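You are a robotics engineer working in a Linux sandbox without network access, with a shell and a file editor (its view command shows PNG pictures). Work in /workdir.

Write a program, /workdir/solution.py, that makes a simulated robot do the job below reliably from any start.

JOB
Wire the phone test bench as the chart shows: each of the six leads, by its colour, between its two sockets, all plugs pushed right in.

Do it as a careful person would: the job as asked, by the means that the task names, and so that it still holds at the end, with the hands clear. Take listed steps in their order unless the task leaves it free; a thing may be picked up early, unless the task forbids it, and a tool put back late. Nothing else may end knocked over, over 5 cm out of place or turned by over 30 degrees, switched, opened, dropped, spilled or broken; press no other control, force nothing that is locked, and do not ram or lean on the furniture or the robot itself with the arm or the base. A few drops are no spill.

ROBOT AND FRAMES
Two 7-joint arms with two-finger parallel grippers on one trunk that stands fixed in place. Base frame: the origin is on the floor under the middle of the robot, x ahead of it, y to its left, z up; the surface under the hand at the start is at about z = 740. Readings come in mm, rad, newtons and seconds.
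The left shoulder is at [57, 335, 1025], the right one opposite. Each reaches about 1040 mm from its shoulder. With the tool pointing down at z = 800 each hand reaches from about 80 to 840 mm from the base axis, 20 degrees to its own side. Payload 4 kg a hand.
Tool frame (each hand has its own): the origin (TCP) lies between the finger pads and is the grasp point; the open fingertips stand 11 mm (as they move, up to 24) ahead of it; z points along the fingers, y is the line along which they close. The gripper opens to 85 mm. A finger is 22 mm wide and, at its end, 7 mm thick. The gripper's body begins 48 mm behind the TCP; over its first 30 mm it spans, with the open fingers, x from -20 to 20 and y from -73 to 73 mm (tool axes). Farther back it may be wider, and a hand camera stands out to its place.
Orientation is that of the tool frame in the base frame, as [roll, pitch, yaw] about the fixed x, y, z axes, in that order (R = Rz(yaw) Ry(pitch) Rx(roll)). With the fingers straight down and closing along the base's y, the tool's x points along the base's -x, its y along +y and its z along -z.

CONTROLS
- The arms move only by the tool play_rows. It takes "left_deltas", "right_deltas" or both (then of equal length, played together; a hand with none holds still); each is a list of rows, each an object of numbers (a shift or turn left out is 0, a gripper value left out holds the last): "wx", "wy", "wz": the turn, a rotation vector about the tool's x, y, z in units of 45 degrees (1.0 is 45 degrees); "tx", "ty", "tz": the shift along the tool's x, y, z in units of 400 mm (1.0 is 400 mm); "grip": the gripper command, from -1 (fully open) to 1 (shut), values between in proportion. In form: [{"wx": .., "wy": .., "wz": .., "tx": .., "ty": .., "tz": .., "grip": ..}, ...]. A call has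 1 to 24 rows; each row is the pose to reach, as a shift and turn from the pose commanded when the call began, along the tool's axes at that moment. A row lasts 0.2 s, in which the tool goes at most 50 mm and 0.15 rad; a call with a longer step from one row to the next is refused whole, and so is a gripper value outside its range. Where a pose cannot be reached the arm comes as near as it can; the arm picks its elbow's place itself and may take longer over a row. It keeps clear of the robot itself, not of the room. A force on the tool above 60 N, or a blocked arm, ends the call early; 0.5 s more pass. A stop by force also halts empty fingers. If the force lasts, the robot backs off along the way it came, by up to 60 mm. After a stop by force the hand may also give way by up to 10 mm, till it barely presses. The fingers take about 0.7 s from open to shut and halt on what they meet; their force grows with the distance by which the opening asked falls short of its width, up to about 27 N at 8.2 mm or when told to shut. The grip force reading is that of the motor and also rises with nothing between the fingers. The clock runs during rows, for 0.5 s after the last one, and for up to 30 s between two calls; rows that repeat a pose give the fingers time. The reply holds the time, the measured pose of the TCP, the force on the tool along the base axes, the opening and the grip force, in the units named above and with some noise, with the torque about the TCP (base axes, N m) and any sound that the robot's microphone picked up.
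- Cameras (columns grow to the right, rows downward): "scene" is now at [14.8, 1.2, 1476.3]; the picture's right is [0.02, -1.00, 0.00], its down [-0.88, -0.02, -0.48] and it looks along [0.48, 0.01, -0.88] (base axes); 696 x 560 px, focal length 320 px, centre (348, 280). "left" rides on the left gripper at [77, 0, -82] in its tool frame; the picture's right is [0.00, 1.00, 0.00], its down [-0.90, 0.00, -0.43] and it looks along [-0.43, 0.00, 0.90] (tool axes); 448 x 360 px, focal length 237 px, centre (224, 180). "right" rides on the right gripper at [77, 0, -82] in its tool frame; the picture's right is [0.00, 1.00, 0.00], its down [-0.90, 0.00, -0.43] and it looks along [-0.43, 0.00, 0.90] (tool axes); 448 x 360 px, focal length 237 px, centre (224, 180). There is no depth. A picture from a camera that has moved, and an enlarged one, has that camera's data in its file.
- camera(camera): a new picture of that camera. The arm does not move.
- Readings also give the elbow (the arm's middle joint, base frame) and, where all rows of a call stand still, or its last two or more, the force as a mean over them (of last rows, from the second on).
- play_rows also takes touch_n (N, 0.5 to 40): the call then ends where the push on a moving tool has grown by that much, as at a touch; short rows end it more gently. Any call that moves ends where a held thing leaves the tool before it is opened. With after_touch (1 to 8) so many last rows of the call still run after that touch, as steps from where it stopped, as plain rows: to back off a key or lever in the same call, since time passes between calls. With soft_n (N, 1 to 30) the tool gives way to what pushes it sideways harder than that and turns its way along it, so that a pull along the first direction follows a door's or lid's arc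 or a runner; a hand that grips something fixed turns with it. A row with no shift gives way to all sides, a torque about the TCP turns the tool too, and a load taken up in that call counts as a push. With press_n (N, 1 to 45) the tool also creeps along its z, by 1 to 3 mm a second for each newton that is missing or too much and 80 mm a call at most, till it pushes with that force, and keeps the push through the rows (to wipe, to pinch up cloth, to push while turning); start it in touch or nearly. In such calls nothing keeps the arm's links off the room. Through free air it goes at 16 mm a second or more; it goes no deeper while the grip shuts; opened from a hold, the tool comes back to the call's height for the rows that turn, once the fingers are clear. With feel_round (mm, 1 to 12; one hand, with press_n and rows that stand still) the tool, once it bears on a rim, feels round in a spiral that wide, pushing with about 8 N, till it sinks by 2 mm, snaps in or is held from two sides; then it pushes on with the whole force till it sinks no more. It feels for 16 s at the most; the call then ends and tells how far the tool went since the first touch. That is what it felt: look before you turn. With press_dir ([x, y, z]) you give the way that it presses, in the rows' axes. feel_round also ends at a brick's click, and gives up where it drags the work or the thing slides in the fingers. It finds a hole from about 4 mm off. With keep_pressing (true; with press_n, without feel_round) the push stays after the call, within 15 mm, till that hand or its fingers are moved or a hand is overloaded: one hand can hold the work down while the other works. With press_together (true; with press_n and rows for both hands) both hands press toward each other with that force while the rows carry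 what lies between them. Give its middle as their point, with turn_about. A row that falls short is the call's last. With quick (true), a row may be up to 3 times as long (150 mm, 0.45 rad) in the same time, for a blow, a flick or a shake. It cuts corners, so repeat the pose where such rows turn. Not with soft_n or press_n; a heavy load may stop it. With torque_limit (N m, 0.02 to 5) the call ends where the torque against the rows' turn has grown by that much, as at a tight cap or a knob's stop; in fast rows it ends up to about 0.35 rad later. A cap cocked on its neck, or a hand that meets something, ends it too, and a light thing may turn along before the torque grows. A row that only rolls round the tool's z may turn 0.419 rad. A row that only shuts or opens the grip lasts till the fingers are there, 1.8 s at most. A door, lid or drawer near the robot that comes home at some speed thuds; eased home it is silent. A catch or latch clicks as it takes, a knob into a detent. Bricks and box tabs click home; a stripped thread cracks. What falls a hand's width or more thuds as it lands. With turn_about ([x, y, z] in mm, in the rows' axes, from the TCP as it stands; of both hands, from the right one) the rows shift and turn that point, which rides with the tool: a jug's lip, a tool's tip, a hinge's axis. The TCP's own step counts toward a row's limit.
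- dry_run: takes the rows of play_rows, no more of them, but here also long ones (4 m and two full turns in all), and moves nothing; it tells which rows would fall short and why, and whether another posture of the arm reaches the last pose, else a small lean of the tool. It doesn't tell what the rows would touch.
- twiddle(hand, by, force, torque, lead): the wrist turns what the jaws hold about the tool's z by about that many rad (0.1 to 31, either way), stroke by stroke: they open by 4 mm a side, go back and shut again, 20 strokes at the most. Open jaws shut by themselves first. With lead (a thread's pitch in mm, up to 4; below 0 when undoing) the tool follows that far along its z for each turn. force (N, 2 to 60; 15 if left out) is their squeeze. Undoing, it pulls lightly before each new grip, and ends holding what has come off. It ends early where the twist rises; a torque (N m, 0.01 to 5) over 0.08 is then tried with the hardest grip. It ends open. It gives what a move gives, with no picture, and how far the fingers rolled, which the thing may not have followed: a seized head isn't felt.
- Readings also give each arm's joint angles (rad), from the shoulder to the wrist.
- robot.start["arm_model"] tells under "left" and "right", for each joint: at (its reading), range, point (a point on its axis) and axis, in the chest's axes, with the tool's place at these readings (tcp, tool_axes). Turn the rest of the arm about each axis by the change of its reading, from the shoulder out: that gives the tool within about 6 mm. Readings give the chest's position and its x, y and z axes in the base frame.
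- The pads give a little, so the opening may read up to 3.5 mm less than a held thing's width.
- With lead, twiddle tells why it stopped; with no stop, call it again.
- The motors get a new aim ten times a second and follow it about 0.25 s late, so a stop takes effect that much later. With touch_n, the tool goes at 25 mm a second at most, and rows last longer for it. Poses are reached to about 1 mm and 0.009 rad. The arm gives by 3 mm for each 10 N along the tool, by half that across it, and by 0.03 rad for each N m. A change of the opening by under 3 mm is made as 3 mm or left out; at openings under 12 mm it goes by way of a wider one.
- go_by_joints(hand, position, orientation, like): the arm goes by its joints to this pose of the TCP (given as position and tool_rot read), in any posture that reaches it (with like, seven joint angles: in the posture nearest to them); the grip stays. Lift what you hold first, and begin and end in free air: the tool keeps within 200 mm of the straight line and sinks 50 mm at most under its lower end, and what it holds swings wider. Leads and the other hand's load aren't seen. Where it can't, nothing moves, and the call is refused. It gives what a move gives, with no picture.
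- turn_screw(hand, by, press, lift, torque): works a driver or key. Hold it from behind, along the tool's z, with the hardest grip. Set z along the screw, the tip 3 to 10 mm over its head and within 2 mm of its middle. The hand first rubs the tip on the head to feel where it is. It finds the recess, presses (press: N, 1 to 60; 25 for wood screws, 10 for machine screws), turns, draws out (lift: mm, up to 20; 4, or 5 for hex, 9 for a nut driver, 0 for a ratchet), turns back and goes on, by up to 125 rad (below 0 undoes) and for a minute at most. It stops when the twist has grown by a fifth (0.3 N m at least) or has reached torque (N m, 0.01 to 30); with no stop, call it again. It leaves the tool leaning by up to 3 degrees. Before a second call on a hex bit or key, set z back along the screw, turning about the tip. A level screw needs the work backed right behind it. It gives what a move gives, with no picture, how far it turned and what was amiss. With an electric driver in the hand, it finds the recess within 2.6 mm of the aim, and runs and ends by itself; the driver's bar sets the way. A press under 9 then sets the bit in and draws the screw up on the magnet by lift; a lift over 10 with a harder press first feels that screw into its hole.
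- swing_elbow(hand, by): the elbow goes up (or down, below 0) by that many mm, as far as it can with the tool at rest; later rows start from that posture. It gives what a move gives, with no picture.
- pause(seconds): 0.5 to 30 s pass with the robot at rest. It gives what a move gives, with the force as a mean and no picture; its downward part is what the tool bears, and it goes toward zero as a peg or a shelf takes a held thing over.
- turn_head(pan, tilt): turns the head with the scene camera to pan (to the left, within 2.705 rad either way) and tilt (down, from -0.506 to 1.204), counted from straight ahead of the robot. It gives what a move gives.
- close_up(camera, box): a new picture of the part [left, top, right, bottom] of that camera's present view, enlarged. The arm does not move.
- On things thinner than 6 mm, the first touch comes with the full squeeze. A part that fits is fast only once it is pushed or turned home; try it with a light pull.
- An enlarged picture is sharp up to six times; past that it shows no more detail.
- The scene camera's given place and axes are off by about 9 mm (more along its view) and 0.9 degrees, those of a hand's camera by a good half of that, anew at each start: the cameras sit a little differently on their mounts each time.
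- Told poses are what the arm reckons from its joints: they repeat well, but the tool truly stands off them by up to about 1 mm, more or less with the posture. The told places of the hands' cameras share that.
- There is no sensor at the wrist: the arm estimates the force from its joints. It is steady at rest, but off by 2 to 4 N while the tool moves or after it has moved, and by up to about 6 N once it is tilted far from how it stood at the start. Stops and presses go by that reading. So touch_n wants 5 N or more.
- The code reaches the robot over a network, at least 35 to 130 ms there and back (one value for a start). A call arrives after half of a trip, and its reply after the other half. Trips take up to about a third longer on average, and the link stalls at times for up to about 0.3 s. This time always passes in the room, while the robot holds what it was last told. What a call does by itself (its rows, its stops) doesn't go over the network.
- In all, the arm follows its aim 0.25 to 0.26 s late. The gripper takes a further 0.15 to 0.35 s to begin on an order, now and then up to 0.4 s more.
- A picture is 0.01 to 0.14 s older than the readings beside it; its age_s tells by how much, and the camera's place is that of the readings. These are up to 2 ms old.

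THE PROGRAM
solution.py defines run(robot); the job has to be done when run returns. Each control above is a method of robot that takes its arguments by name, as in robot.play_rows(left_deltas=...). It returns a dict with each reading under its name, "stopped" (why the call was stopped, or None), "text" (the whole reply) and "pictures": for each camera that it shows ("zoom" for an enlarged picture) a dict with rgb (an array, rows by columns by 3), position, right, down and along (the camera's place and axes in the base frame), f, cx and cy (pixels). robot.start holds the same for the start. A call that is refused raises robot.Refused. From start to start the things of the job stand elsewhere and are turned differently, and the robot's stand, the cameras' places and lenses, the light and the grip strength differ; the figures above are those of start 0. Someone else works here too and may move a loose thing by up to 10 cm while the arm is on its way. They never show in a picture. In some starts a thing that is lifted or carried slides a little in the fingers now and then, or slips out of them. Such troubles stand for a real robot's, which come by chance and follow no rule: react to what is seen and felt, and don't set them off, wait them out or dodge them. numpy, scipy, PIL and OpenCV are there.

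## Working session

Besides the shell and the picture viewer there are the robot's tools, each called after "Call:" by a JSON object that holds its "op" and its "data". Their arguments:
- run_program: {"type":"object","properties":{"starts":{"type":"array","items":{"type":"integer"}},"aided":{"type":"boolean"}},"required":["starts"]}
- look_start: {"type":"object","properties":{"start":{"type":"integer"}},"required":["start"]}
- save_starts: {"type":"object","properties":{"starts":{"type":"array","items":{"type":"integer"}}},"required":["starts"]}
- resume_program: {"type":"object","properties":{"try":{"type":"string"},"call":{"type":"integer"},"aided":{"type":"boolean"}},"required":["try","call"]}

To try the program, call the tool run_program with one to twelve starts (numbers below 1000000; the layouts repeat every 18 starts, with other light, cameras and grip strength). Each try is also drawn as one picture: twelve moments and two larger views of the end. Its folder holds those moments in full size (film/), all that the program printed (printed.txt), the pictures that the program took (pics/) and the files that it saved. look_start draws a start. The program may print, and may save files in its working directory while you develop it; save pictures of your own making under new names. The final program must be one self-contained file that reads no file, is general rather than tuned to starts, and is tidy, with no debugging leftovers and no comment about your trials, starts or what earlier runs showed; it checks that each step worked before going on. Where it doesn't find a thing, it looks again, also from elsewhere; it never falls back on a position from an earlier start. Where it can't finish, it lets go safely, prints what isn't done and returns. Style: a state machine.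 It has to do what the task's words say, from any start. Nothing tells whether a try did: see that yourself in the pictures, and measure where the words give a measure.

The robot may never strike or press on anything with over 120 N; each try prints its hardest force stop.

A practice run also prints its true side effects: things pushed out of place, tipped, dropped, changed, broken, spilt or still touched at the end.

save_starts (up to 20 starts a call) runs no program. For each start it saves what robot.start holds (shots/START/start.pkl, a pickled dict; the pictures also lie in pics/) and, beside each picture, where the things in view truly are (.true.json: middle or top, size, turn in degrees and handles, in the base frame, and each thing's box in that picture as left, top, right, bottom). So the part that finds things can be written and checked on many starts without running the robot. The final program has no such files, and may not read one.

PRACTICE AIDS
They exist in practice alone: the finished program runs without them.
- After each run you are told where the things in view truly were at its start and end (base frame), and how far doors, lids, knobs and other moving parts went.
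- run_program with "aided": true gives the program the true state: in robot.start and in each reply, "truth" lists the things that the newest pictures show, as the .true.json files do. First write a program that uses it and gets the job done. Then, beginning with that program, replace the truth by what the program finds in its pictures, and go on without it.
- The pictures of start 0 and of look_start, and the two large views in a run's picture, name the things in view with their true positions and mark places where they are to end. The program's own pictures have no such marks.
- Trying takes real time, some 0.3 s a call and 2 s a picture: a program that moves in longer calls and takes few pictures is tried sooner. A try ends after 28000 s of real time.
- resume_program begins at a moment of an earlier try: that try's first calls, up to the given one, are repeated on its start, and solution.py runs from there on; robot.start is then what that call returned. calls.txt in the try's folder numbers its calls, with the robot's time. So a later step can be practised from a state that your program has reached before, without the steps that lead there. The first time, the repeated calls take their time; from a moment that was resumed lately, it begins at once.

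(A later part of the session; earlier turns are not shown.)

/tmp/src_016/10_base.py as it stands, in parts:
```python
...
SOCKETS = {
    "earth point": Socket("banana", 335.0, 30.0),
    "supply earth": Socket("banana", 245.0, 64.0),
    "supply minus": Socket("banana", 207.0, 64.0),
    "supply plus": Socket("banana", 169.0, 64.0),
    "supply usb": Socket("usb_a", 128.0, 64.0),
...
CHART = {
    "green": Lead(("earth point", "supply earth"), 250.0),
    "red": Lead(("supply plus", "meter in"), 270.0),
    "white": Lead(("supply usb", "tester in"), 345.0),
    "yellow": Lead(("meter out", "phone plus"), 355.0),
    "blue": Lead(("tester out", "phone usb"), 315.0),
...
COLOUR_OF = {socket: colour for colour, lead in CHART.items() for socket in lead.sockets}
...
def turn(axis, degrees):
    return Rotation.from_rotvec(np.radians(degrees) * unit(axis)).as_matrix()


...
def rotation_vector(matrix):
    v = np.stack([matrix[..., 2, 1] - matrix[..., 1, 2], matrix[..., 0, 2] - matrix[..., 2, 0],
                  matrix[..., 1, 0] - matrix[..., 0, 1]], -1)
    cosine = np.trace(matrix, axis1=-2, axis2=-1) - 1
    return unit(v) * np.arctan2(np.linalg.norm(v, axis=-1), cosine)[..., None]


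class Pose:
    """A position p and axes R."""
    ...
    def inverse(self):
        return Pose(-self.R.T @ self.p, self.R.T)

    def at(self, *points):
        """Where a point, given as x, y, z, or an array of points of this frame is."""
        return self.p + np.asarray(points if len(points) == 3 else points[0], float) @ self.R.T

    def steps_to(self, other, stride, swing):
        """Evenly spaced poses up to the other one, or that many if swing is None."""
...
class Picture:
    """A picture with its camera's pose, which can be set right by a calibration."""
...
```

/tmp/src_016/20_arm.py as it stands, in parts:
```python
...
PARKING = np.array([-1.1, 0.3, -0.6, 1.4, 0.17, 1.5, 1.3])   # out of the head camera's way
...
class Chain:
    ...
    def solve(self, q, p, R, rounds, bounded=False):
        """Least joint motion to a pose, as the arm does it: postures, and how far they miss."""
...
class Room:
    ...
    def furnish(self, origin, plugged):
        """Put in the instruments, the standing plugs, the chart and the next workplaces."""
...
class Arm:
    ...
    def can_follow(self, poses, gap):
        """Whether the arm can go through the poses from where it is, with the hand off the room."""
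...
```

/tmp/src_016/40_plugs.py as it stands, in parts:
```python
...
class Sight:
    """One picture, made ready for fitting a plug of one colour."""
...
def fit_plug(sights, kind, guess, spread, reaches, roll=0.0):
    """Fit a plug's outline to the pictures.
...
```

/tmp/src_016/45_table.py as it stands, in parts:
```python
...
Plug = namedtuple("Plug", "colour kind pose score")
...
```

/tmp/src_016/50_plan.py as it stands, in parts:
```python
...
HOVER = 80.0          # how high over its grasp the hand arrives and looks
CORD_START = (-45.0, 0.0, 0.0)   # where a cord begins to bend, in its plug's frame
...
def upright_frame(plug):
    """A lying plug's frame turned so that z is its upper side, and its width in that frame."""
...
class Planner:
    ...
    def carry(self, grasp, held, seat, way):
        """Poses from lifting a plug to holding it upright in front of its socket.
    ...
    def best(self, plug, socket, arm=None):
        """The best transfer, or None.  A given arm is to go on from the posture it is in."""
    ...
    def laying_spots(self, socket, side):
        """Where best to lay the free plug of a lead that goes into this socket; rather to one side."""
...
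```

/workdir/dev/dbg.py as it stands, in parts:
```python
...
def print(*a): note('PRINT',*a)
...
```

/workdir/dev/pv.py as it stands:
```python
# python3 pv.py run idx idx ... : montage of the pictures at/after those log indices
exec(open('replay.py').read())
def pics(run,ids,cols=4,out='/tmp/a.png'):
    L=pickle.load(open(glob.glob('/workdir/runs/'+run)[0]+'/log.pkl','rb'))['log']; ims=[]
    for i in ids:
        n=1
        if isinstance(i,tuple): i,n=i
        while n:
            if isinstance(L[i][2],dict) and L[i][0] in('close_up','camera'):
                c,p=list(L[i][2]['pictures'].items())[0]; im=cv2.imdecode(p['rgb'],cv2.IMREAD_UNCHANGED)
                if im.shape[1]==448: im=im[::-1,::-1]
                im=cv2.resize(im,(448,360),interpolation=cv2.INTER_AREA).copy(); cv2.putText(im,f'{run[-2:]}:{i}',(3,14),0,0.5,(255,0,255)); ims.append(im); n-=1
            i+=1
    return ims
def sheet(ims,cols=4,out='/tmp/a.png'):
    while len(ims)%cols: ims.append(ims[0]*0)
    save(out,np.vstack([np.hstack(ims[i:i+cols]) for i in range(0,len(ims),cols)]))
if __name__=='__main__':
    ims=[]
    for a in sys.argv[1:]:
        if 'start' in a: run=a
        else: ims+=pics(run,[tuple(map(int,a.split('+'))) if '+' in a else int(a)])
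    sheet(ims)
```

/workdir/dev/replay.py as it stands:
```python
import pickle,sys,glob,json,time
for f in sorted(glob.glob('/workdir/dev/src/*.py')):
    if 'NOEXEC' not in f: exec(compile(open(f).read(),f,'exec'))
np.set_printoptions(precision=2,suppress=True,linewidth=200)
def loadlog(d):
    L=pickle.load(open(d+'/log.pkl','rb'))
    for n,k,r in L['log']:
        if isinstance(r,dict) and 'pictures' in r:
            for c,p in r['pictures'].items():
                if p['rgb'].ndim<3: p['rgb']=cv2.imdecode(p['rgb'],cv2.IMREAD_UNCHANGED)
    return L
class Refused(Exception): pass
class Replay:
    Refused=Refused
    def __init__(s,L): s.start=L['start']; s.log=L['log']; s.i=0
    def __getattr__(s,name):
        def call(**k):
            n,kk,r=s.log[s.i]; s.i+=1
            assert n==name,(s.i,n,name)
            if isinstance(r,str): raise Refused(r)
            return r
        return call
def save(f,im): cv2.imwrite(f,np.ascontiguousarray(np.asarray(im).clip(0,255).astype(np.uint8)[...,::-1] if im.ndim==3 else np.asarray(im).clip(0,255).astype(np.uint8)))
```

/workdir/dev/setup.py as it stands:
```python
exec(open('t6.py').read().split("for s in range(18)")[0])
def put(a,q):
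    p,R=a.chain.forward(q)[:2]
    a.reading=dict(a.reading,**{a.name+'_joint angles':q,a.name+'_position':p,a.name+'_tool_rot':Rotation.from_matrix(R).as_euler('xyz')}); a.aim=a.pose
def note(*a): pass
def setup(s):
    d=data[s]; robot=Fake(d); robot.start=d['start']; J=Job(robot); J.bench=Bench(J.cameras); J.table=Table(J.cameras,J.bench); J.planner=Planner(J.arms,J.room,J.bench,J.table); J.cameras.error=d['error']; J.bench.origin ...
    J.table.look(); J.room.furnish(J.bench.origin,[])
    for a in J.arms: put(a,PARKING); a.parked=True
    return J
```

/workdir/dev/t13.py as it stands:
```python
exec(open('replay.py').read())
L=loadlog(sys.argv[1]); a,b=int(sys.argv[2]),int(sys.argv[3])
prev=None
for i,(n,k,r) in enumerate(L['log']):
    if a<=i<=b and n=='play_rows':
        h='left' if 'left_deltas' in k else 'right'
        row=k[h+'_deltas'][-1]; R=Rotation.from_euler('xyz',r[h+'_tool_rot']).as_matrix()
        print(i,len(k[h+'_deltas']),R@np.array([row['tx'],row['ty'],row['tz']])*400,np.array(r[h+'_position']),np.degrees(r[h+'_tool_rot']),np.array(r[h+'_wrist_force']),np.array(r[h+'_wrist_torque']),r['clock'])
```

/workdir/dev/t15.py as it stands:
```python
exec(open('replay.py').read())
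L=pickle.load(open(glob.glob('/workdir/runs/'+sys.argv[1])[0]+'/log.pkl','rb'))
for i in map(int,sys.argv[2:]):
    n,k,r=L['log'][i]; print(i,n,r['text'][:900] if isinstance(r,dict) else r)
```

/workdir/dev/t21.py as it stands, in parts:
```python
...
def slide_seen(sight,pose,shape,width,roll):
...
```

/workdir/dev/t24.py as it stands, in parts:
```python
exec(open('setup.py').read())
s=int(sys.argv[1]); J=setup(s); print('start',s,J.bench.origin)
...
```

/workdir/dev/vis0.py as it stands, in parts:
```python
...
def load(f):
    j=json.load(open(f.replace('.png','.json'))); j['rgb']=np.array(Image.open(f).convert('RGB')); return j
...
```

```bash
cd /workdir/dev; cat > t25.py <<'E'
exec(open('setup.py').read())
rng=np.random.default_rng(0)
for s in map(int,sys.argv[1:]):
  J=setup(s); print('start',s,J.bench.origin)
  for sock in SOCKETS:
    J.room.furnish(J.bench.origin,[n for n in SOCKETS if COLOUR_OF[n]!=COLOUR_OF[sock]])
    for a in J.arms: put(a,PARKING)
    spots=list(J.planner.laying_spots(sock,1)); row=[]
    for k in range(8):
        for a in J.arms: put(a,PARKING)
        plug=Plug(COLOUR_OF[sock],SOCKETS[sock].kind,Pose(J.bench.origin+(rng.uniform(-200,-55),np.clip(SOCKETS[sock].y+rng.uniform(-200,200),-430,430),4.5),turn(Z,rng.choice([-90,90])+rng.uniform(-40,40))),1)
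        t=J.planner.best(plug,sock)
        if t is None: continue
        q=t.posture; path=[t.grasp+Z*HOVER]
        for stn in [t.grasp]+t.carry: path+=path[-1].steps_to(stn,6,None)
        for pose in path: q=t.arm.chain.solve(q,pose.p,pose.R,4)[0]
        put(t.arm,q); held=t.grasp.inverse()@upright_frame(plug)[0]; front=t.carry[-1]; res='NONE'
        for (i,spot),(lean,yaw) in product(enumerate(spots),product((0,20,40,60),(0,35,-35,70,-70))):
            axes=turn(Z,yaw)@front.R@turn(Y,-lean)
            top=Pose(spot+(CHART[plug.colour].length+45)*Z-axes@held.at(CORD_START),axes)
            if t.arm.can_follow(front.steps_to(top,10,None),11): res=f'{i}/{lean}/{yaw}'; break
        row.append(f'{t.arm.name[0]}{t.lean}:{res}')
    print(' ',sock,len(spots),*row,flush=True)
E
(timeout 560 python3 t25.py 5 > /tmp/o1 & timeout 560 python3 t25.py 13 > /tmp/o2; wait); cat /tmp/o1 /tmp/o2
```

```text
start 5 [509.77 -49.01 740.67]
  earth point 12 l37:0/0/0 r37:0/0/35 r37:0/0/70 l45:0/0/0 r45:0/0/35 l45:0/0/0 l45:0/0/70
  supply earth 12 r45:0/0/35 r45:0/0/35 r45:0/0/35 r45:0/0/70 r37:0/0/35 l37:0/0/35 l45:2/0/35 l45:0/20/0
  supply minus 7 r37:2/0/-35 l53:0/20/-70 r45:2/0/35 r45:2/0/35 l53:0/20/-70 l53:0/20/-70 l30:2/0/-70 l30:2/0/-70
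  supply plus 12 r45:0/0/35 r45:0/0/35 l45:0/0/35 l30:0/0/35 l37:0/0/0 r45:0/0/35
  supply usb 12 l45:0/0/0 r37:0/0/70 l45:0/0/35 r30:0/0/70 l37:0/0/35 l37:0/0/35
  meter in 12 l45:0/0/0 r45:0/0/0 l45:0/0/0 r45:0/0/35 l45:0/0/0 r45:0/0/35 r45:0/0/70 r45:0/0/35
  meter out 12 r45:0/0/0 r45:0/0/35 l45:0/0/0 r45:0/0/0 r45:0/0/0 r45:0/0/0
  tester in 12 r53:0/0/0 r53:0/0/-35 r53:0/0/0 r53:0/0/-35 r53:0/0/-35 l37:0/0/-35 l30:0/0/-35 r61:0/0/0
  tester out 10 r53:0/0/35 l45:0/0/-35 r53:0/0/35 r53:0/0/35 l45:1/0/35 l45:1/0/35 r61:0/0/0
  phone plus 12 l45:0/0/-35 l45:0/0/-35 l45:1/0/0 r45:0/0/0 l37:0/0/-70 l45:0/0/-35 r45:0/0/0
  phone minus 7 r53:0/0/70 r53:0/0/70 r53:0/0/70 l45:0/0/-35 r53:0/0/70 l45:0/0/-35 r53:0/0/70
  phone usb 12 r61:0/0/0 r61:0/0/-35 r61:0/0/0 r61:0/0/35
start 13 [710.71  -0.4  739.51]
  earth point 12 l37:0/0/0 l37:0/0/0 l45:0/0/0 l45:0/0/0 l45:0/0/0 l45:0/0/0 l45:0/0/0
  supply earth 12 l45:0/0/0 l45:0/0/0 l37:0/0/35 l45:0/0/0 l30:0/0/35 l37:0/0/0 l45:0/0/0 l45:0/0/0
  supply minus 7 l45:0/20/-70 l45:0/20/-35 l45:0/20/-70 l45:0/20/-70 l45:0/20/-35 l45:0/20/-35 l30:3/0/-70 l45:0/20/-35
  supply plus 12 l45:0/0/-35 l45:0/0/0 l45:0/0/0 l30:0/0/0 l37:0/0/0 l45:0/0/0
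  supply usb 12 l45:0/0/35 l45:0/0/0 l45:0/0/35 l45:0/0/0 l45:0/0/35 l30:0/0/35
  meter in 12 l45:0/0/0 l45:0/0/0 r45:0/0/0 r45:0/0/0 r45:0/0/0 r45:0/0/0 l45:0/0/0 r45:0/0/0
  meter out 11 l45:0/0/0 r45:0/0/35 l45:0/0/0 r45:0/0/35 r45:0/0/35 r45:0/0/35
  tester in 12 r45:0/0/0 r45:0/0/0 r45:0/0/0 r45:0/0/0 r45:0/0/0 l45:0/0/0 l45:0/0/0 r45:0/0/0
  tester out 12 r45:0/0/0 r45:0/0/0 r45:0/0/0 r45:0/0/0 r45:0/0/35 r45:0/0/0 l45:0/0/0 r45:0/0/0
  phone plus 12 l45:0/0/0 r45:0/0/0 r45:0/0/0 r45:0/0/0 l37:0/0/0 r45:0/0/0 r45:0/0/0
  phone minus 7 r45:0/0/35 r45:0/0/35 r45:0/0/35 r45:0/0/70 r45:0/0/35 r45:0/0/70 r45:0/0/70 r37:0/0/35
  phone usb 12 r45:0/0/0 r45:0/0/0 r45:0/0/0 r45:0/0/70 r45:0/0/0 r45:0/0/0 r45:0/0/0
```

```bash
cd /workdir/dev; awk '/== blue tester out left 37/,/TROUBLE the left/' ../runs/016_start5/notes.txt | cut -c1-140 | head -64; python3 pv.py 016_start5 795+9 897+3
```

```text
== blue tester out left 37 1.9 [-147.42 -115.75    4.45] -160 floor 0.8 call 793 1352.5
  fine [-146.44 -115.24    6.24] [-0.01 -0.44  0.9 ] 0.77 moved [0.98 0.51 1.79] flat 6.311686955236269 0.73
  grip 37 2.2 16.4 [-0.53  0.17 -0.  ] 0.71 None [ 6.94 -0.   33.45]
  hold [ 0.71 -0.57 -0.    0.03  0.01  0.06] 0.47 16.4 [ 0.6 -1.8 -1.6] [(0.7, 0.47), (3.2, 0.41), (-3.3, 0.39), (7.7, 0.34)]
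  hold [ 0.57  0.09 -0.    0.03  0.01  0.17] 0.46 16.4 [-2.9  0.   0.7] [(0.6, 0.46), (3.6, 0.36), (-3.3, 0.4), (6.6, 0.32)]
  socket [ 1.24  0.26 -0.  ] 0.77
  rim 0.65 [-3.5  1.4  6.8]
  poke 0 0.0 4.0 [-0.1   0.71 -0.62] [-3.7  2.3  6.1]
  poke -1.5 0.0 4.0 [-0.18 -0.14 -1.68] [-2.5  1.3  6.1]
  poke 1.5 0.0 4.0 [0.85 0.25 1.25] [-2.2  2.3  5.5]
  poke 1.5 0.0 7.5 [0.89 0.04 0.  ] [-3.1  3.8 10.4]
  poke -3.0 0.0 4.0 [-0.    0.24 -3.22] [-4.8  3.6  7.2]
  poke 3.0 0.0 4.0 [ 0.22 -0.07  2.72] [-1.5  2.5  7.9]
  poke -0.8 0.9 4.0 [ 0.08  1.38 -1.46] [-1.4 -0.2  6.1]
  poke -0.8 -0.9 4.0 [ 1.57 -0.43 -1.11] [-0.4 -0.6  4.4]
  poke -0.8 -0.9 7.5 [ 1.73 -0.34 -1.33] [-1.9  1.1  9.4]
  push 1.0 [-7.07 -0.05  0.  ] [1.2 1.1 8.6] False
  push -0.5 [-7.01  0.23 -0.45] [0.2 2.3 9.3] False
  push -2.0 [-6.68  0.95 -1.74] [ 0.3  2.7 10.1] False
  push -3.5 [-6.53  1.17 -2.09] [ 0.3  2.8 12.1] False
  push -5.0 [-6.42  1.28 -2.2 ] [ 0.7  2.9 13.1] False
  push -6.5 [-5.94  1.49 -2.63] [ 1.2  3.  13.2] False
  push -8.0 [-5.44  1.27 -3.53] [ 1.5  2.5 14.7] False
  push -9.5 [-5.14  1.36 -3.93] [ 1.6  3.9 17.2] False
  push -11.0 [-4.61  1.28 -4.72] [ 2.4  1.8 18.6] False
  push -12.5 [-4.45  1.33 -4.77] [ 2.   2.4 19.8] False
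  push -14.0 [-3.05  1.13 -4.87] [ 1.   2.8 21.6] False
  push -15.5 [-0.51  0.74 -5.92] [ 3.6  1.9 19.5] False
  push -17.0 [ 1.19  1.   -6.32] [ 3.1  1.9 20.1] False
  push -18.5 [ 1.85  1.   -6.47] [ 3.7  2.1 20.2] False
  push -20.0 [ 2.95  0.71 -6.87] [ 3.4  1.5 21.1] False
  hold [-5.08 -0.44 -0.    0.02 -0.   -0.02] 0.39 16.0 [1.4 0.6 4.2] [(0.3, 0.31), (3.9, 0.26), (-5.1, 0.39), (8.6, 0.22)]
  tilt -5 4.3 5.1 [5.4 0.5 5.9]
  push 1.0 [-5.06 -0.1  -2.27] [5.3 0.6 6. ] False
  push -0.5 [-5.11 -0.13 -2.31] [4.3 1.5 7.6] False
  push -2.0 [-5.16 -0.18 -2.24] [ 1.9  3.2 10.6] False
  push -3.5 [-5.06 -0.08 -2.24] [ 1.5  3.8 12. ] False
  push -5.0 [-5.14  0.   -2.2 ] [ 0.7  5.  14.8] False
  push -6.5 [-5.09 -0.06 -2.24] [ 0.9  3.6 15.9] False
  push -8.0 [-5.16  0.05 -2.3 ] [ 0.2  4.5 18.4] False
  push -9.5 [-5.12  0.22 -2.34] [-0.2  5.1 19.7] False
  push -11.0 [-5.22  0.11 -2.32] [-0.5  4.3 22. ] False
  push -12.5 [-4.82  0.12 -2.52] [-0.1  4.4 22.6] False
  push -14.0 [-3.69  0.16 -3.48] [ 1.1  2.8 23.5] False
  push -15.5 [-2.89  0.09 -4.08] [ 1.5  2.  24.1] False
  push -17.0 [-3.    0.22 -4.16] [ 0.6  2.9 26.9] False
  push -18.5 [-2.92  0.17 -4.08] [ 0.   3.3 28.4] False
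  push -20.0 [-3.03  0.16 -4.16] [-0.8  4.1 31.1] False
  push -21.5 [-3.03  0.15 -4.16] [-0.6  2.6 32. ] False
  push -23.0 [-3.03  0.12 -4.13] [-1.5  3.5 34.7] False
  push -24.5 [-3.06  0.12 -4.15] [-2.   4.1 36.1] False
  hold [-5.36 -0.2   0.03 -0.01  0.03  0.04] 0.71 16.0 [-1.1  1.5  3.5] [(-0.4, 0.43), (3.7, 0.38), (-5.4, 0.71), (7.9, 0.33)]
  tilt 10 8.2 6.6 [-0.9  2.   4. ]
  push 1.0 [-6.67  0.15  0.74] [-3.4  4.2  9.5] False
  push -0.5 [-6.71  0.2   0.7 ] [-3.2  3.1 10.5] False
  push -2.0 [-6.58  0.21  0.55] [-2.3  3.4 12.1] False
  push -3.5 [-6.32  0.34  0.11] [-3.5  3.8 13.8] False
  push -5.0 [-6.32  0.34  0.11] [-4.   4.2 15.2] False
  push -6.5 [-6.4   0.42  0.14] [-2.7  2.7 17.1] False
  push -8.0 [-6.44  0.42  0.1 ] [-3.1  3.  18.3] False
  push -9.5 [-6.47  0.42  0.08] [-3.8  4.2 21.3] False
  push -11.0 [-6.51  0.38  0.05] [-4.2  4.8 22.5] False
  push -12.5 [-6.45  0.39  0.11] [-4.3  3.8 24.8] False
  push -14.0 [-6.51  0.42  0.15] [-3.1  3.5 25.8] False
```

View /tmp/a.png

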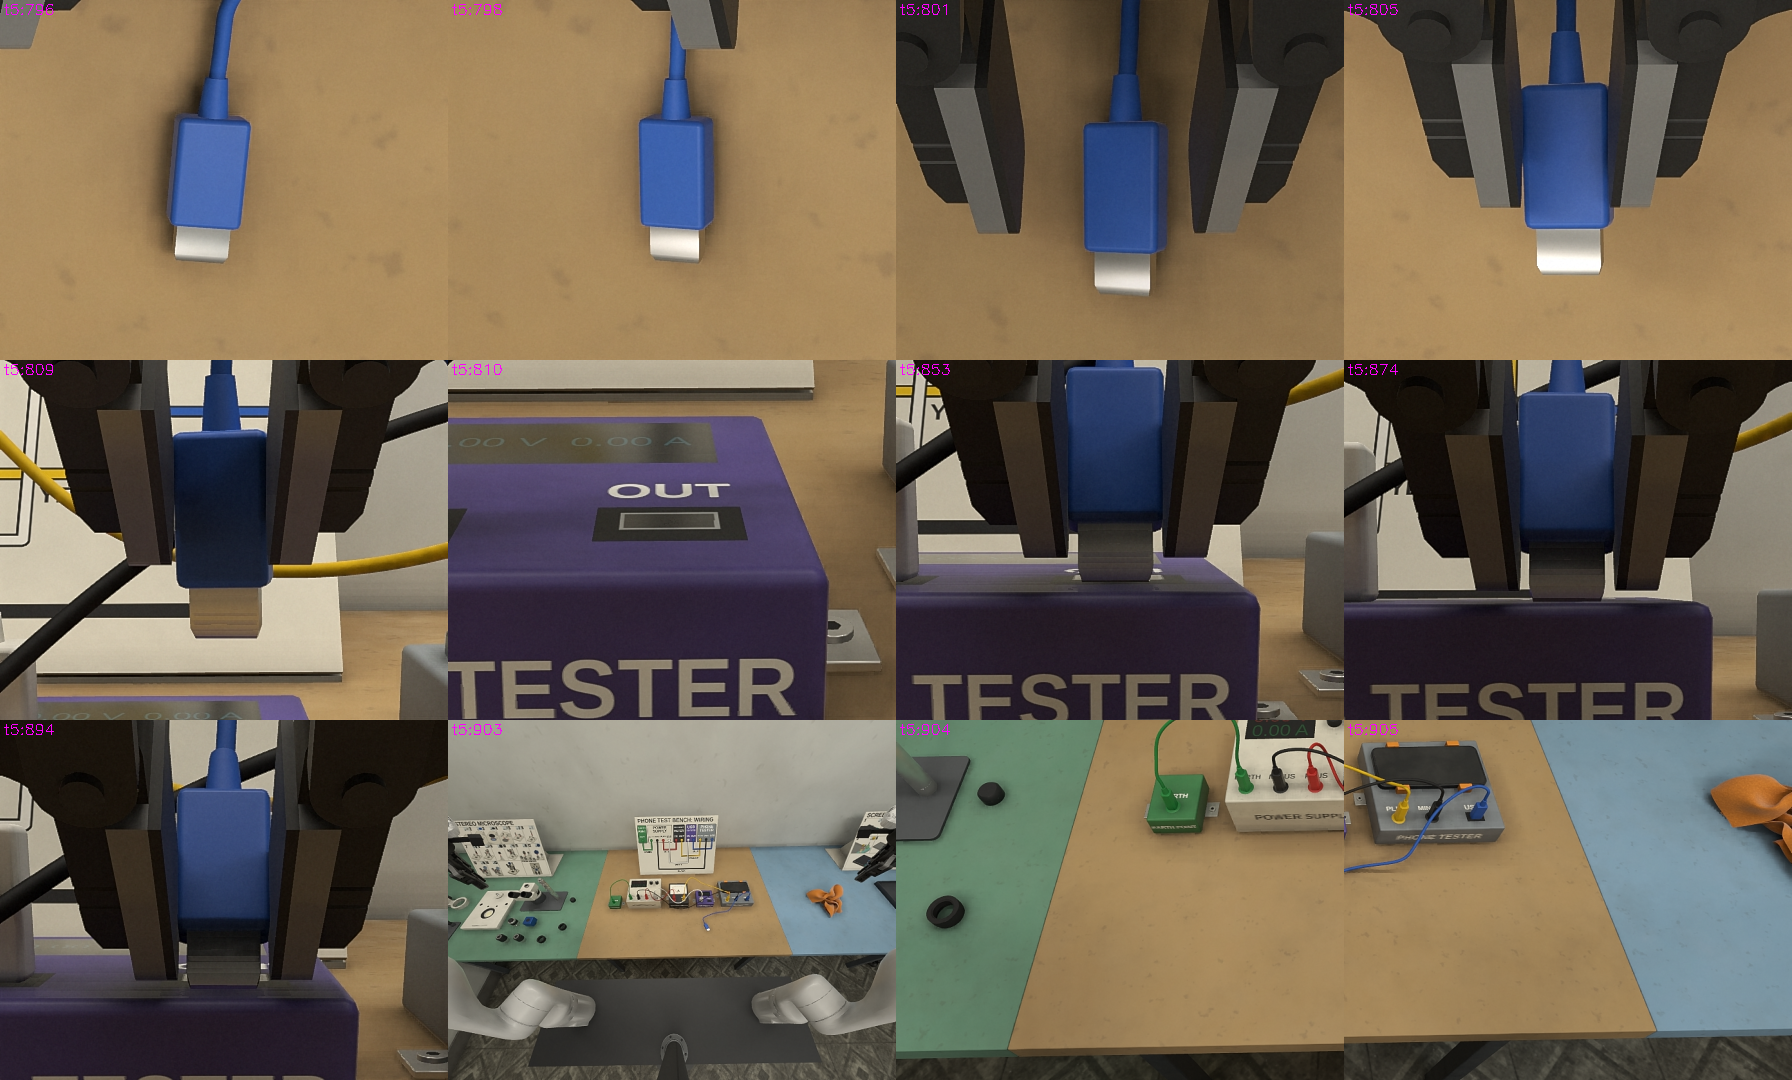

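```bash
cd /workdir/dev; cat > t26.py <<'E'
import sys,glob,re
for d in sorted(glob.glob(f'/workdir/runs/{sys.argv[1]}*')):
    out=''; on=False
    for l in open(d+'/notes.txt'):
        w=l.split(); v=re.findall(r'-?\d+\.?\d*',l)
        if l.startswith('=='):
            if out: print(out[:330])
            on=w[1] in sys.argv[2:]; out=f'{d[-7:]} {w[1][:3]} {w[2][:3]}.{w[3][:3]}' if on else ''
        elif on and l.startswith('  hold'): out+=f' g{v[7]}'
        elif on and l.startswith('  poke') and float(v[2])>4.2: out+=f' k{v[2]}:{float(v[3]):.1f}'
        elif on and l.startswith('  push'): out+=f' {-float(v[1]):.1f}/{float(v[6]):.0f}'+('*' if w[-1]=='True' else '')
    if out: print(out[:330])
E
python3 t26.py 016 white blue | cut -c1-210;  python3 t26.py 016_start5 red black green yellow | cut -c1-210
```

```text
start13 whi sup.usb g15.9 g15.9 k7.5:2.3 6.4/6 6.3/9 6.2/10 6.2/11 4.6/12 4.4/13 4.2/14 4.0/14 3.6/16 -0.6/14* -0.5/14* g15.9
start13 whi tes.in
start13 whi tes.in g17.3 g15.9 k7.5:2.3 6.5/8 5.6/8 5.5/10 5.0/11 4.7/13 4.6/14 4.3/15 -0.1/15* g15.9
start13 blu pho.usb g12.7 g13.2 k6.5:1.0 k10.0:2.5 4.3/8 4.2/9 4.3/12 4.1/14 3.7/15 3.5/16 1.1/14* g12.7
start13 blu tes.out g15.9 g15.9 k7.5:1.9 6.9/9 6.5/12 5.1/11 4.9/12 4.7/13 4.2/14 3.9/16 -0.1/13* -0.2/15* g15.9
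start16 whi sup.usb g15.8 g15.8 k7.5:2.5 6.3/9 6.1/12 4.8/12 4.7/14 4.1/15 3.7/18 -0.5/13* -0.5/15* g15.8
start16 whi tes.in g15.8 g15.8 k7.5:1.1 k7.5:2.4 6.4/6 6.3/9 6.1/10 4.3/11 4.2/12 4.1/14 3.7/15 -0.3/12* -0.3/15* g15.8
start16 blu tes.out g16.6 g15.8 k7.5:2.6 6.2/11 4.9/12 4.5/14 4.2/16 -0.3/11* -0.4/13* -0.4/17* g15.8
start16 blu pho.usb g13.3 g13.3 k6.5:1.3 k10.0:3.1 3.7/9 3.7/10 3.7/12 0.4/10* 0.4/12* 0.4/14* g13.3
_start3 whi sup.usb g15.8 g15.8 k7.5:0.5 k7.5:0.7 k7.5:0.6
_start3 blu tes.out g15.8 g15.8 k7.5:3.3 5.5/8 4.8/10 4.5/12 4.1/14 3.8/15 -0.4/11* -0.5/13* -0.4/17* g15.8
_start3 blu pho.usb g13.2 g13.2 k6.5:0.1 k6.5:0.2 k6.5:1.6 k10.0:3.0 3.8/8 3.7/10 3.7/13 3.5/14 3.1/16 0.0/12* 0.1/16* g13.2
_start3 whi sup.usb g9.2 g8.9 k7.5:0.9 k7.5:0.9 k7.5:1.1 k7.5:0.9
_start3 whi sup.usb g8.9 g9.2 k7.5:2.6 6.2/8 6.2/10 4.6/10 4.5/11 4.2/12 4.0/15 3.7/16 -0.6/12* -0.6/14* -0.7/16* g8.9
_start3 whi tes.in g15.8 g15.8 k7.5:2.1 6.7/9 6.6/11 6.5/12 5.9/14 4.3/14 3.9/16 3.9/16 3.5/16 -0.7/14* -0.7/16* g15.8
_start5 whi sup.usb g16.0 g16.0 k7.5:2.1 6.4/10 4.9/8 4.9/10 4.5/12 4.2/14 -0.3/10* -0.4/12* -0.4/14* -0.4/17* g16.0
_start5 whi tes.in g16.0 g16.0 k7.5:0.6 k7.5:0.8 k7.5:2.0 7.0/10 6.9/12 5.4/11 5.2/12 4.9/14 4.6/16 -0.1/11* -0.2/13* -0.1/14* g16.0
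_start5 blu tes.out g16.0 g16.0 k7.5:0.8 k7.5:2.1 6.7/8 6.6/10 6.3/10 5.0/12 4.8/13 4.2/16 3.8/17 3.8/18 -0.7/14* g16.0
_start5 blu pho.usb g13.2 g13.2 k6.5:2.2 k10.0:3.3 3.5/8 3.5/10 3.2/14 0.1/10* 0.1/12* 0.0/17* g12.8
_start5 blu tes.out g16.4 g16.4 k7.5:0.9 k7.5:1.7 7.1/9 7.0/9 6.7/10 6.5/12 6.4/13 5.9/13 5.4/15 5.1/17 4.6/19 4.5/20 3.0/22 0.5/20 -1.2/20 -1.9/20 -3.0/21 g16.0 5.1/6 5.1/8 5.2/11 5.1/12 5.1/15 5.1/16 5.2/18 5
_start5 blu tes.out g16.4 g16.0 k7.5:2.4 6.4/8 6.3/10 6.1/11 4.6/11 4.4/12 4.0/16 3.7/17 -0.7/13* -0.7/15* g16.0
_start5 yel pho.plu g10.8 g11.2 k6.5:4.1 6.0/7 5.7/8 5.4/10 5.0/12 4.7/12 4.4/14 4.2/15 4.1/17 3.7/17 -0.4/15* g10.8
_start5 yel met.out g10.8 g10.8 k6.5:4.3 5.5/10 5.1/12 4.7/13 4.3/14 3.9/16 -0.1/12* 0.0/16* g10.8
_start5 red sup.plu g10.8 g10.8 k6.5:4.5 6.0/8 5.5/10 5.0/11 4.7/13 4.4/14 4.0/15 -0.4/12* -0.4/14* g10.8
_start5 red met.in
_start5 red met.in g12.8 g12.8 k6.5:4.7 5.0/6 4.5/8 3.9/10 3.5/12 3.1/14 -1.2/7* -1.3/10* -1.3/12* -1.3/15* g11.2
_start5 gre ear.poi g10.8 g11.2 k6.5:4.2 5.9/6 5.6/8 5.2/9 4.9/10 4.6/12 4.2/13 4.0/15 4.0/16 -0.3/12* -0.3/14* -0.3/16* g10.8
_start5 gre sup.ear g12.8 g12.8 k6.5:4.2 5.9/9 5.1/11 4.7/12 4.3/14 0.2/11* 0.1/13* 0.1/16* g12.8
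_start5 bla sup.min g10.8 g11.2 k6.5:4.5 5.8/6 5.4/7 5.2/9 5.0/10 4.2/13 0.1/9* 0.1/11* 0.1/12* 0.1/14* g10.8
_start5 bla pho.min g12.8 g12.8 k6.5:4.6 7.3/16 7.0/20 6.1/20 6.0/21 4.6/22 -2.1/11* -2.1/14* g12.8
```

```bash
cd /workdir/dev; cat > t27.py <<'E'
exec(open('t21.py').read().split('import collections')[0])
for r in D:
    if r['kind']=='banana' or r['stage']>1: continue
    sight=Sight(Picture(r['pic'],r['err']),r['colour'],r['gain']); pose=Pose(*r['tool'])@Pose(*r['held0'])
    sl,parts=slide_seen(sight,pose,r['kind'],r['width'],r['roll']); pose=pose@Pose(sl[parts.sum(0).argmax()]*X,np.eye(3))
    out=[]
    for r0 in (0,10,-10):
        p,s=fit_plug([sight],r['kind'],pose@Pose(np.zeros(3),turn(X,r0)),(0.5,1,0.3,10,0.5,0.5),(2,1,0.6,0.6,0.4,0.4),r['roll']); d=pose.inverse()@p
        out.append(f'{np.degrees(rotation_vector(d.R))[0]:5.1f}/{s:.2f}')
    print(r['run'][4:],r['i'],r['colour'][:3],r['kind'][-1],r['gap'],*out,d.p)
E
python3 t27.py
```

```text
start5 158 whi a 16.0  -1.8/0.25   7.4/0.28  -4.8/0.24 [-0.21 -0.55  0.08]
start5 162 whi a 16.0   0.7/0.12  11.3/0.10 -10.4/0.11 [ 0.07 -0.25  0.05]
start5 202 whi a 16.0   0.7/0.49   3.6/0.45 -10.6/0.48 [-0.74 -0.63  0.07]
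start5 206 whi a 16.0   2.4/0.20   2.5/0.23  -4.0/0.21 [ 0.09 -0.89  0.15]
start5 272 blu a 16.0   2.4/0.47  10.9/0.40  -6.2/0.45 [ 0.38 -0.7   0.09]
start5 277 blu a 16.0   4.2/0.40  13.2/0.45 -10.9/0.40 [-0.13 -0.51  0.08]
start5 761 blu c 13.2   3.9/0.46   5.5/0.47  -5.3/0.50 [ 0.01 -1.24  0.21]
start5 769 blu c 13.2   1.8/0.47   5.7/0.43  -6.6/0.50 [-0.12 -1.14  0.16]
start5 806 blu a 16.4   4.8/0.45   7.7/0.44  -9.7/0.40 [-0.38 -0.36  0.03]
start5 810 blu a 16.4   6.8/0.40   7.3/0.40  -8.8/0.42 [ 0.07 -0.33  0.04]
start5 960 blu a 16.4   0.9/0.41   5.3/0.50  -7.4/0.49 [-0.27 -0.79  0.1 ]
start5 964 blu a 16.0  -0.6/0.56   5.2/0.52  -4.6/0.56 [ 0.15 -0.87  0.16]
start16 246 whi a 15.8   0.8/0.29   2.4/0.45  -3.7/0.31 [-0.21  0.75 -0.16]
start16 250 whi a 15.8   0.1/0.08   2.2/0.20 -10.1/0.17 [ 0.01  0.53 -0.08]
start16 288 whi a 15.8  -3.5/0.33   3.4/0.42  -4.8/0.31 [ 0.33 -0.21  0.05]
start16 292 whi a 15.8  -1.1/0.20   4.5/0.19  -4.0/0.23 [ 0.12 -0.16  0.03]
start16 336 blu a 16.6   0.4/0.50   0.7/0.53  -1.3/0.49 [-0.18  0.58 -0.15]
start16 344 blu a 15.8   2.8/0.36   2.8/0.40  -5.3/0.44 [-0.05  0.28 -0.07]
start16 382 blu c 13.3  -4.8/0.51  13.3/0.49 -14.6/0.46 [-0.01 -0.12  0.03]
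start16 386 blu c 13.3   3.0/0.41   9.9/0.38  -2.1/0.43 [-0.39  0.37 -0.12]
start3 186 whi a 15.8  -2.3/0.20  10.3/0.27 -10.4/0.31 [-0.28 -0.26  0.02]
start3 190 whi a 15.8  -2.0/0.20   8.4/0.19  -5.6/0.21 [ 0.06 -0.21  0.04]
start3 362 blu a 15.8  -1.1/0.37   4.0/0.48  -7.5/0.42 [-0.34 -0.55  0.04]
start3 366 blu a 15.8   2.0/0.39   2.5/0.35  -1.6/0.40 [ 0.26 -0.49  0.07]
start3 406 blu c 13.2   3.3/0.44   5.2/0.45   2.2/0.44 [-0.28 -0.54  0.06]
start3 410 blu c 13.2  -0.9/0.26   3.4/0.34   3.2/0.40 [-0.19 -0.5   0.06]
start3 458 whi a 9.2   2.2/0.14   2.2/0.15  -1.0/0.37 [-0.08  0.21 -0.05]
start3 462 whi a 8.9  -0.8/0.25   9.1/0.08  -6.3/0.06 [-0.09 -0.2   0.02]
start3 542 whi a 8.9   1.0/0.21   3.4/0.18  -0.7/0.28 [-0.33 -0.05 -0.03]
start3 548 whi a 9.2   0.7/0.15   8.8/0.13  -0.1/0.25 [-0.12  0.1  -0.03]
start3 597 whi a 15.8  -3.9/0.23   3.8/0.34  -5.2/0.34 [-0.28 -0.2  -0.  ]
start3 601 whi a 15.8  -0.3/0.11   3.9/0.10  -1.8/0.13 [ 0.12  0.53 -0.09]
start13 257 whi a 15.9  -0.0/0.54   2.6/0.56  -7.2/0.50 [-0.31  0.41 -0.08]
start13 261 whi a 15.9   0.8/0.16   4.8/0.17  -8.6/0.11 [-0.04  0.65 -0.11]
start13 322 whi a 17.3   0.2/0.56   9.7/0.51  -7.4/0.56 [-0.43  0.15 -0.01]
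start13 326 whi a 15.9  -0.8/0.22  10.3/0.21  -6.6/0.22 [ 0.    0.37 -0.06]
start13 365 blu c 12.7  -3.1/0.52   9.5/0.50 -11.4/0.49 [-0.39  0.14 -0.04]
start13 369 blu c 13.2  -1.7/0.48  10.7/0.48  -8.7/0.47 [ 0.22  0.25 -0.01]
start13 408 blu a 15.9  -0.8/0.50   3.6/0.47  -6.4/0.47 [-0.35  0.35 -0.05]
start13 412 blu a 15.9  -1.9/0.48   7.7/0.45  -7.2/0.48 [ 0.09  0.28 -0.06]
```

```bash
cd /workdir/dev; cat > t28.py <<'E'
import pickle,glob,re,numpy as np
for d in sorted(glob.glob('/workdir/runs/01[0-6]*')):
    try: L=pickle.load(open(d+'/log.pkl','rb'))['log']
    except Exception: continue
    f=[r[h+'_finger_force'] for n,k,r in L if isinstance(r,dict) for h in('left','right') if h+'_deltas' in k and 10<r.get(h+'_finger_gap',0)<17 and r[h+'_finger_force']>10]
    dr=[]
    for l in open(d+'/notes.txt'):
        if l.startswith('  push') and 'True' in l:
            v=list(map(float,re.findall(r'-?\d+\.?\d*',l))); dr.append(np.hypot(v[2],v[3]))
    print(d[-11:],np.round(np.median(f),1) if f else None, np.round(np.sort(dr)[-6:],1))
E
python3 t28.py
```

```text
010_start15 34.9 []
010_start16 40.7 []
/010_start7 42.8 []
011_start16 40.8 []
/011_start7 42.8 []
012_start15 34.8 []
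012_start16 40.8 []
/012_start7 42.8 []
/012_start9 28.8 []
013_start16 None []
/013_start7 42.8 []
014_start10 29.8 []
014_start13 42.8 []
014_start15 34.8 []
014_start16 40.8 []
/014_start7 42.8 []
/014_start8 35.8 []
015_start13 42.8 []
016_start13 42.8 [0.6 1.1 1.2 1.2 1.2 2.1]
016_start16 40.8 [0.5 0.5 0.5 0.5 0.6 0.7]
/016_start3 38.8 [0.9 0.9 1.  1.  1.1 1.1]
/016_start5 29.8 [1.  1.1 1.1 1.1 1.1 2.4]
```

```bash
cd /workdir/dev; python3 t13.py ../runs/016_start3 572 581 | cut -c1-200; python3 t15.py 016_start3 575 576 577 | cut -c1-260 | grep -i -E "stop|heard|force" | head -20; python3 t13.py ../runs/016_start5 895 903 | cut -c1-200; ls ../runs/016_start3 ../runs/016_start3/film
```

```text
572 6 [ 2.21 -0.01 11.83] [610.   59.9 832.3] [-179.97   37.01  -90.01] [-0.8 -0.5  0. ] [ 0.31 -0.05  0.03] 961.9
574 1 [0. 0. 0.] [609.9  59.9 832.1] [-179.97   37.01  -90.01] [-1.  -1.2 -0.8] [ 0.23 -0.04  0.04] 963.1
575 8 [  0.88 -29.3   30.56] [602.7  33.5 854.4] [178.42  37.3  -90.81] [-2.7 -0.3 -4.6] [ 0.58  0.08 -0.09] 966.1
576 19 [  4.02 -54.97  71.15] [595.9  29.3 859.1] [176.7   37.64 -91.21] [-1.5  1.1 -5.1] [0.29 0.11 0.11] 967.7
577 18 [  3.35 -29.26  85.05] [589.   27.9 865.3] [174.81  37.93 -91.9 ] [-1.9  1.5 -4.4] [0.26 0.12 0.03] 969.2
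578 18 [-0.98  0.39 89.99] [589.6  28.1 958.5] [175.61  37.7  -91.62] [ 0.2 -2.7 -2. ] [ 0.48  0.04 -0.23] 973.4
left_wrist_force: [2.1, -2.4, 0.0]
left_finger_force: 0.0
right_wrist_force: [-2.7, -0.3, -4.6]
right_finger_force: 0.1
stopped in row 8 (right hand): the force on the tool changed by as much as was as
left_wrist_force: [2.5, -2.9, -0.8]
left_finger_force: 0.1
right_wrist_force: [-1.5, 1.1, -5.1]
right_finger_force: 0.2
stopped in row 5 (right hand): the force on the tool changed by as much
left_wrist_force: [0.5, -2.7, -1.4]
left_finger_force: 0.1
right_wrist_force: [-1.9, 1.5, -4.4]
right_finger_force: 0.1
stopped in row 5 (right hand): the force on the tool changed by as much as was as
895 5 [-6.44  0.55 36.75] [ 487.3 -185.1  834.3] [-179.79   53.4   179.97] [-2.7  1.1 -0.9] [-0.01 -0.53  0.03] 1479.5
896 4 [-29.78   0.9   -5.36] [ 457.3 -184.3  827.7] [-179.91   52.88 -179.74] [-1.3  0.8  0.5] [ 0.02 -0.2   0.25] 1480.8
897 12 [-22.39   9.01  27.33] [ 422.8 -171.4  828.3] [ 180.02    0.   -170.51] [ 0.7 -0.8 -0.9] [0.12 0.09 0.08] 1483.8
898 9 [-34.34   4.99  14.4 ] [ 388.5 -159.   818.5] [ 167.99  -35.81 -154.18] [-0.2 -4.4 -1.4] [ 0.48  0.17 -0.4 ] 1486.1
899 7 [ -0.61  -0.01 -48.  ] [ 388.  -159.1  774.9] [ 167.82  -35.98 -154.13] [-0.7 -3.9  3.9] [ 0.5  -0.24 -0.38] 1488.9
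900 1 [0. 0. 0.] [ 388.4 -158.8  774.1] [ 167.82  -35.98 -154.13] [ 0.5 -2.4  0.2] [ 0.24  0.11 -0.31] 1490.0
901 18 [28.92  2.97 85.18] [ 417.1 -156.4  859.9] [ 167.88  -35.98 -154.13] [ 1.6 -2.2  1.1] [ 0.25  0.03 -0.2 ] 1494.2
../runs/016_start3:
calls.txt
film
film.png
log.pkl
notes.txt
pics
printed.txt
solution.py

../runs/016_start3/film:
00_0s.png
01_58s.png
02_107s.png
03_218s.png
04_322s.png
05_490s.png
06_622s.png
07_741s.png
08_866s.png
09_1103s.png
10_1267s.png
11_1345s.png
```

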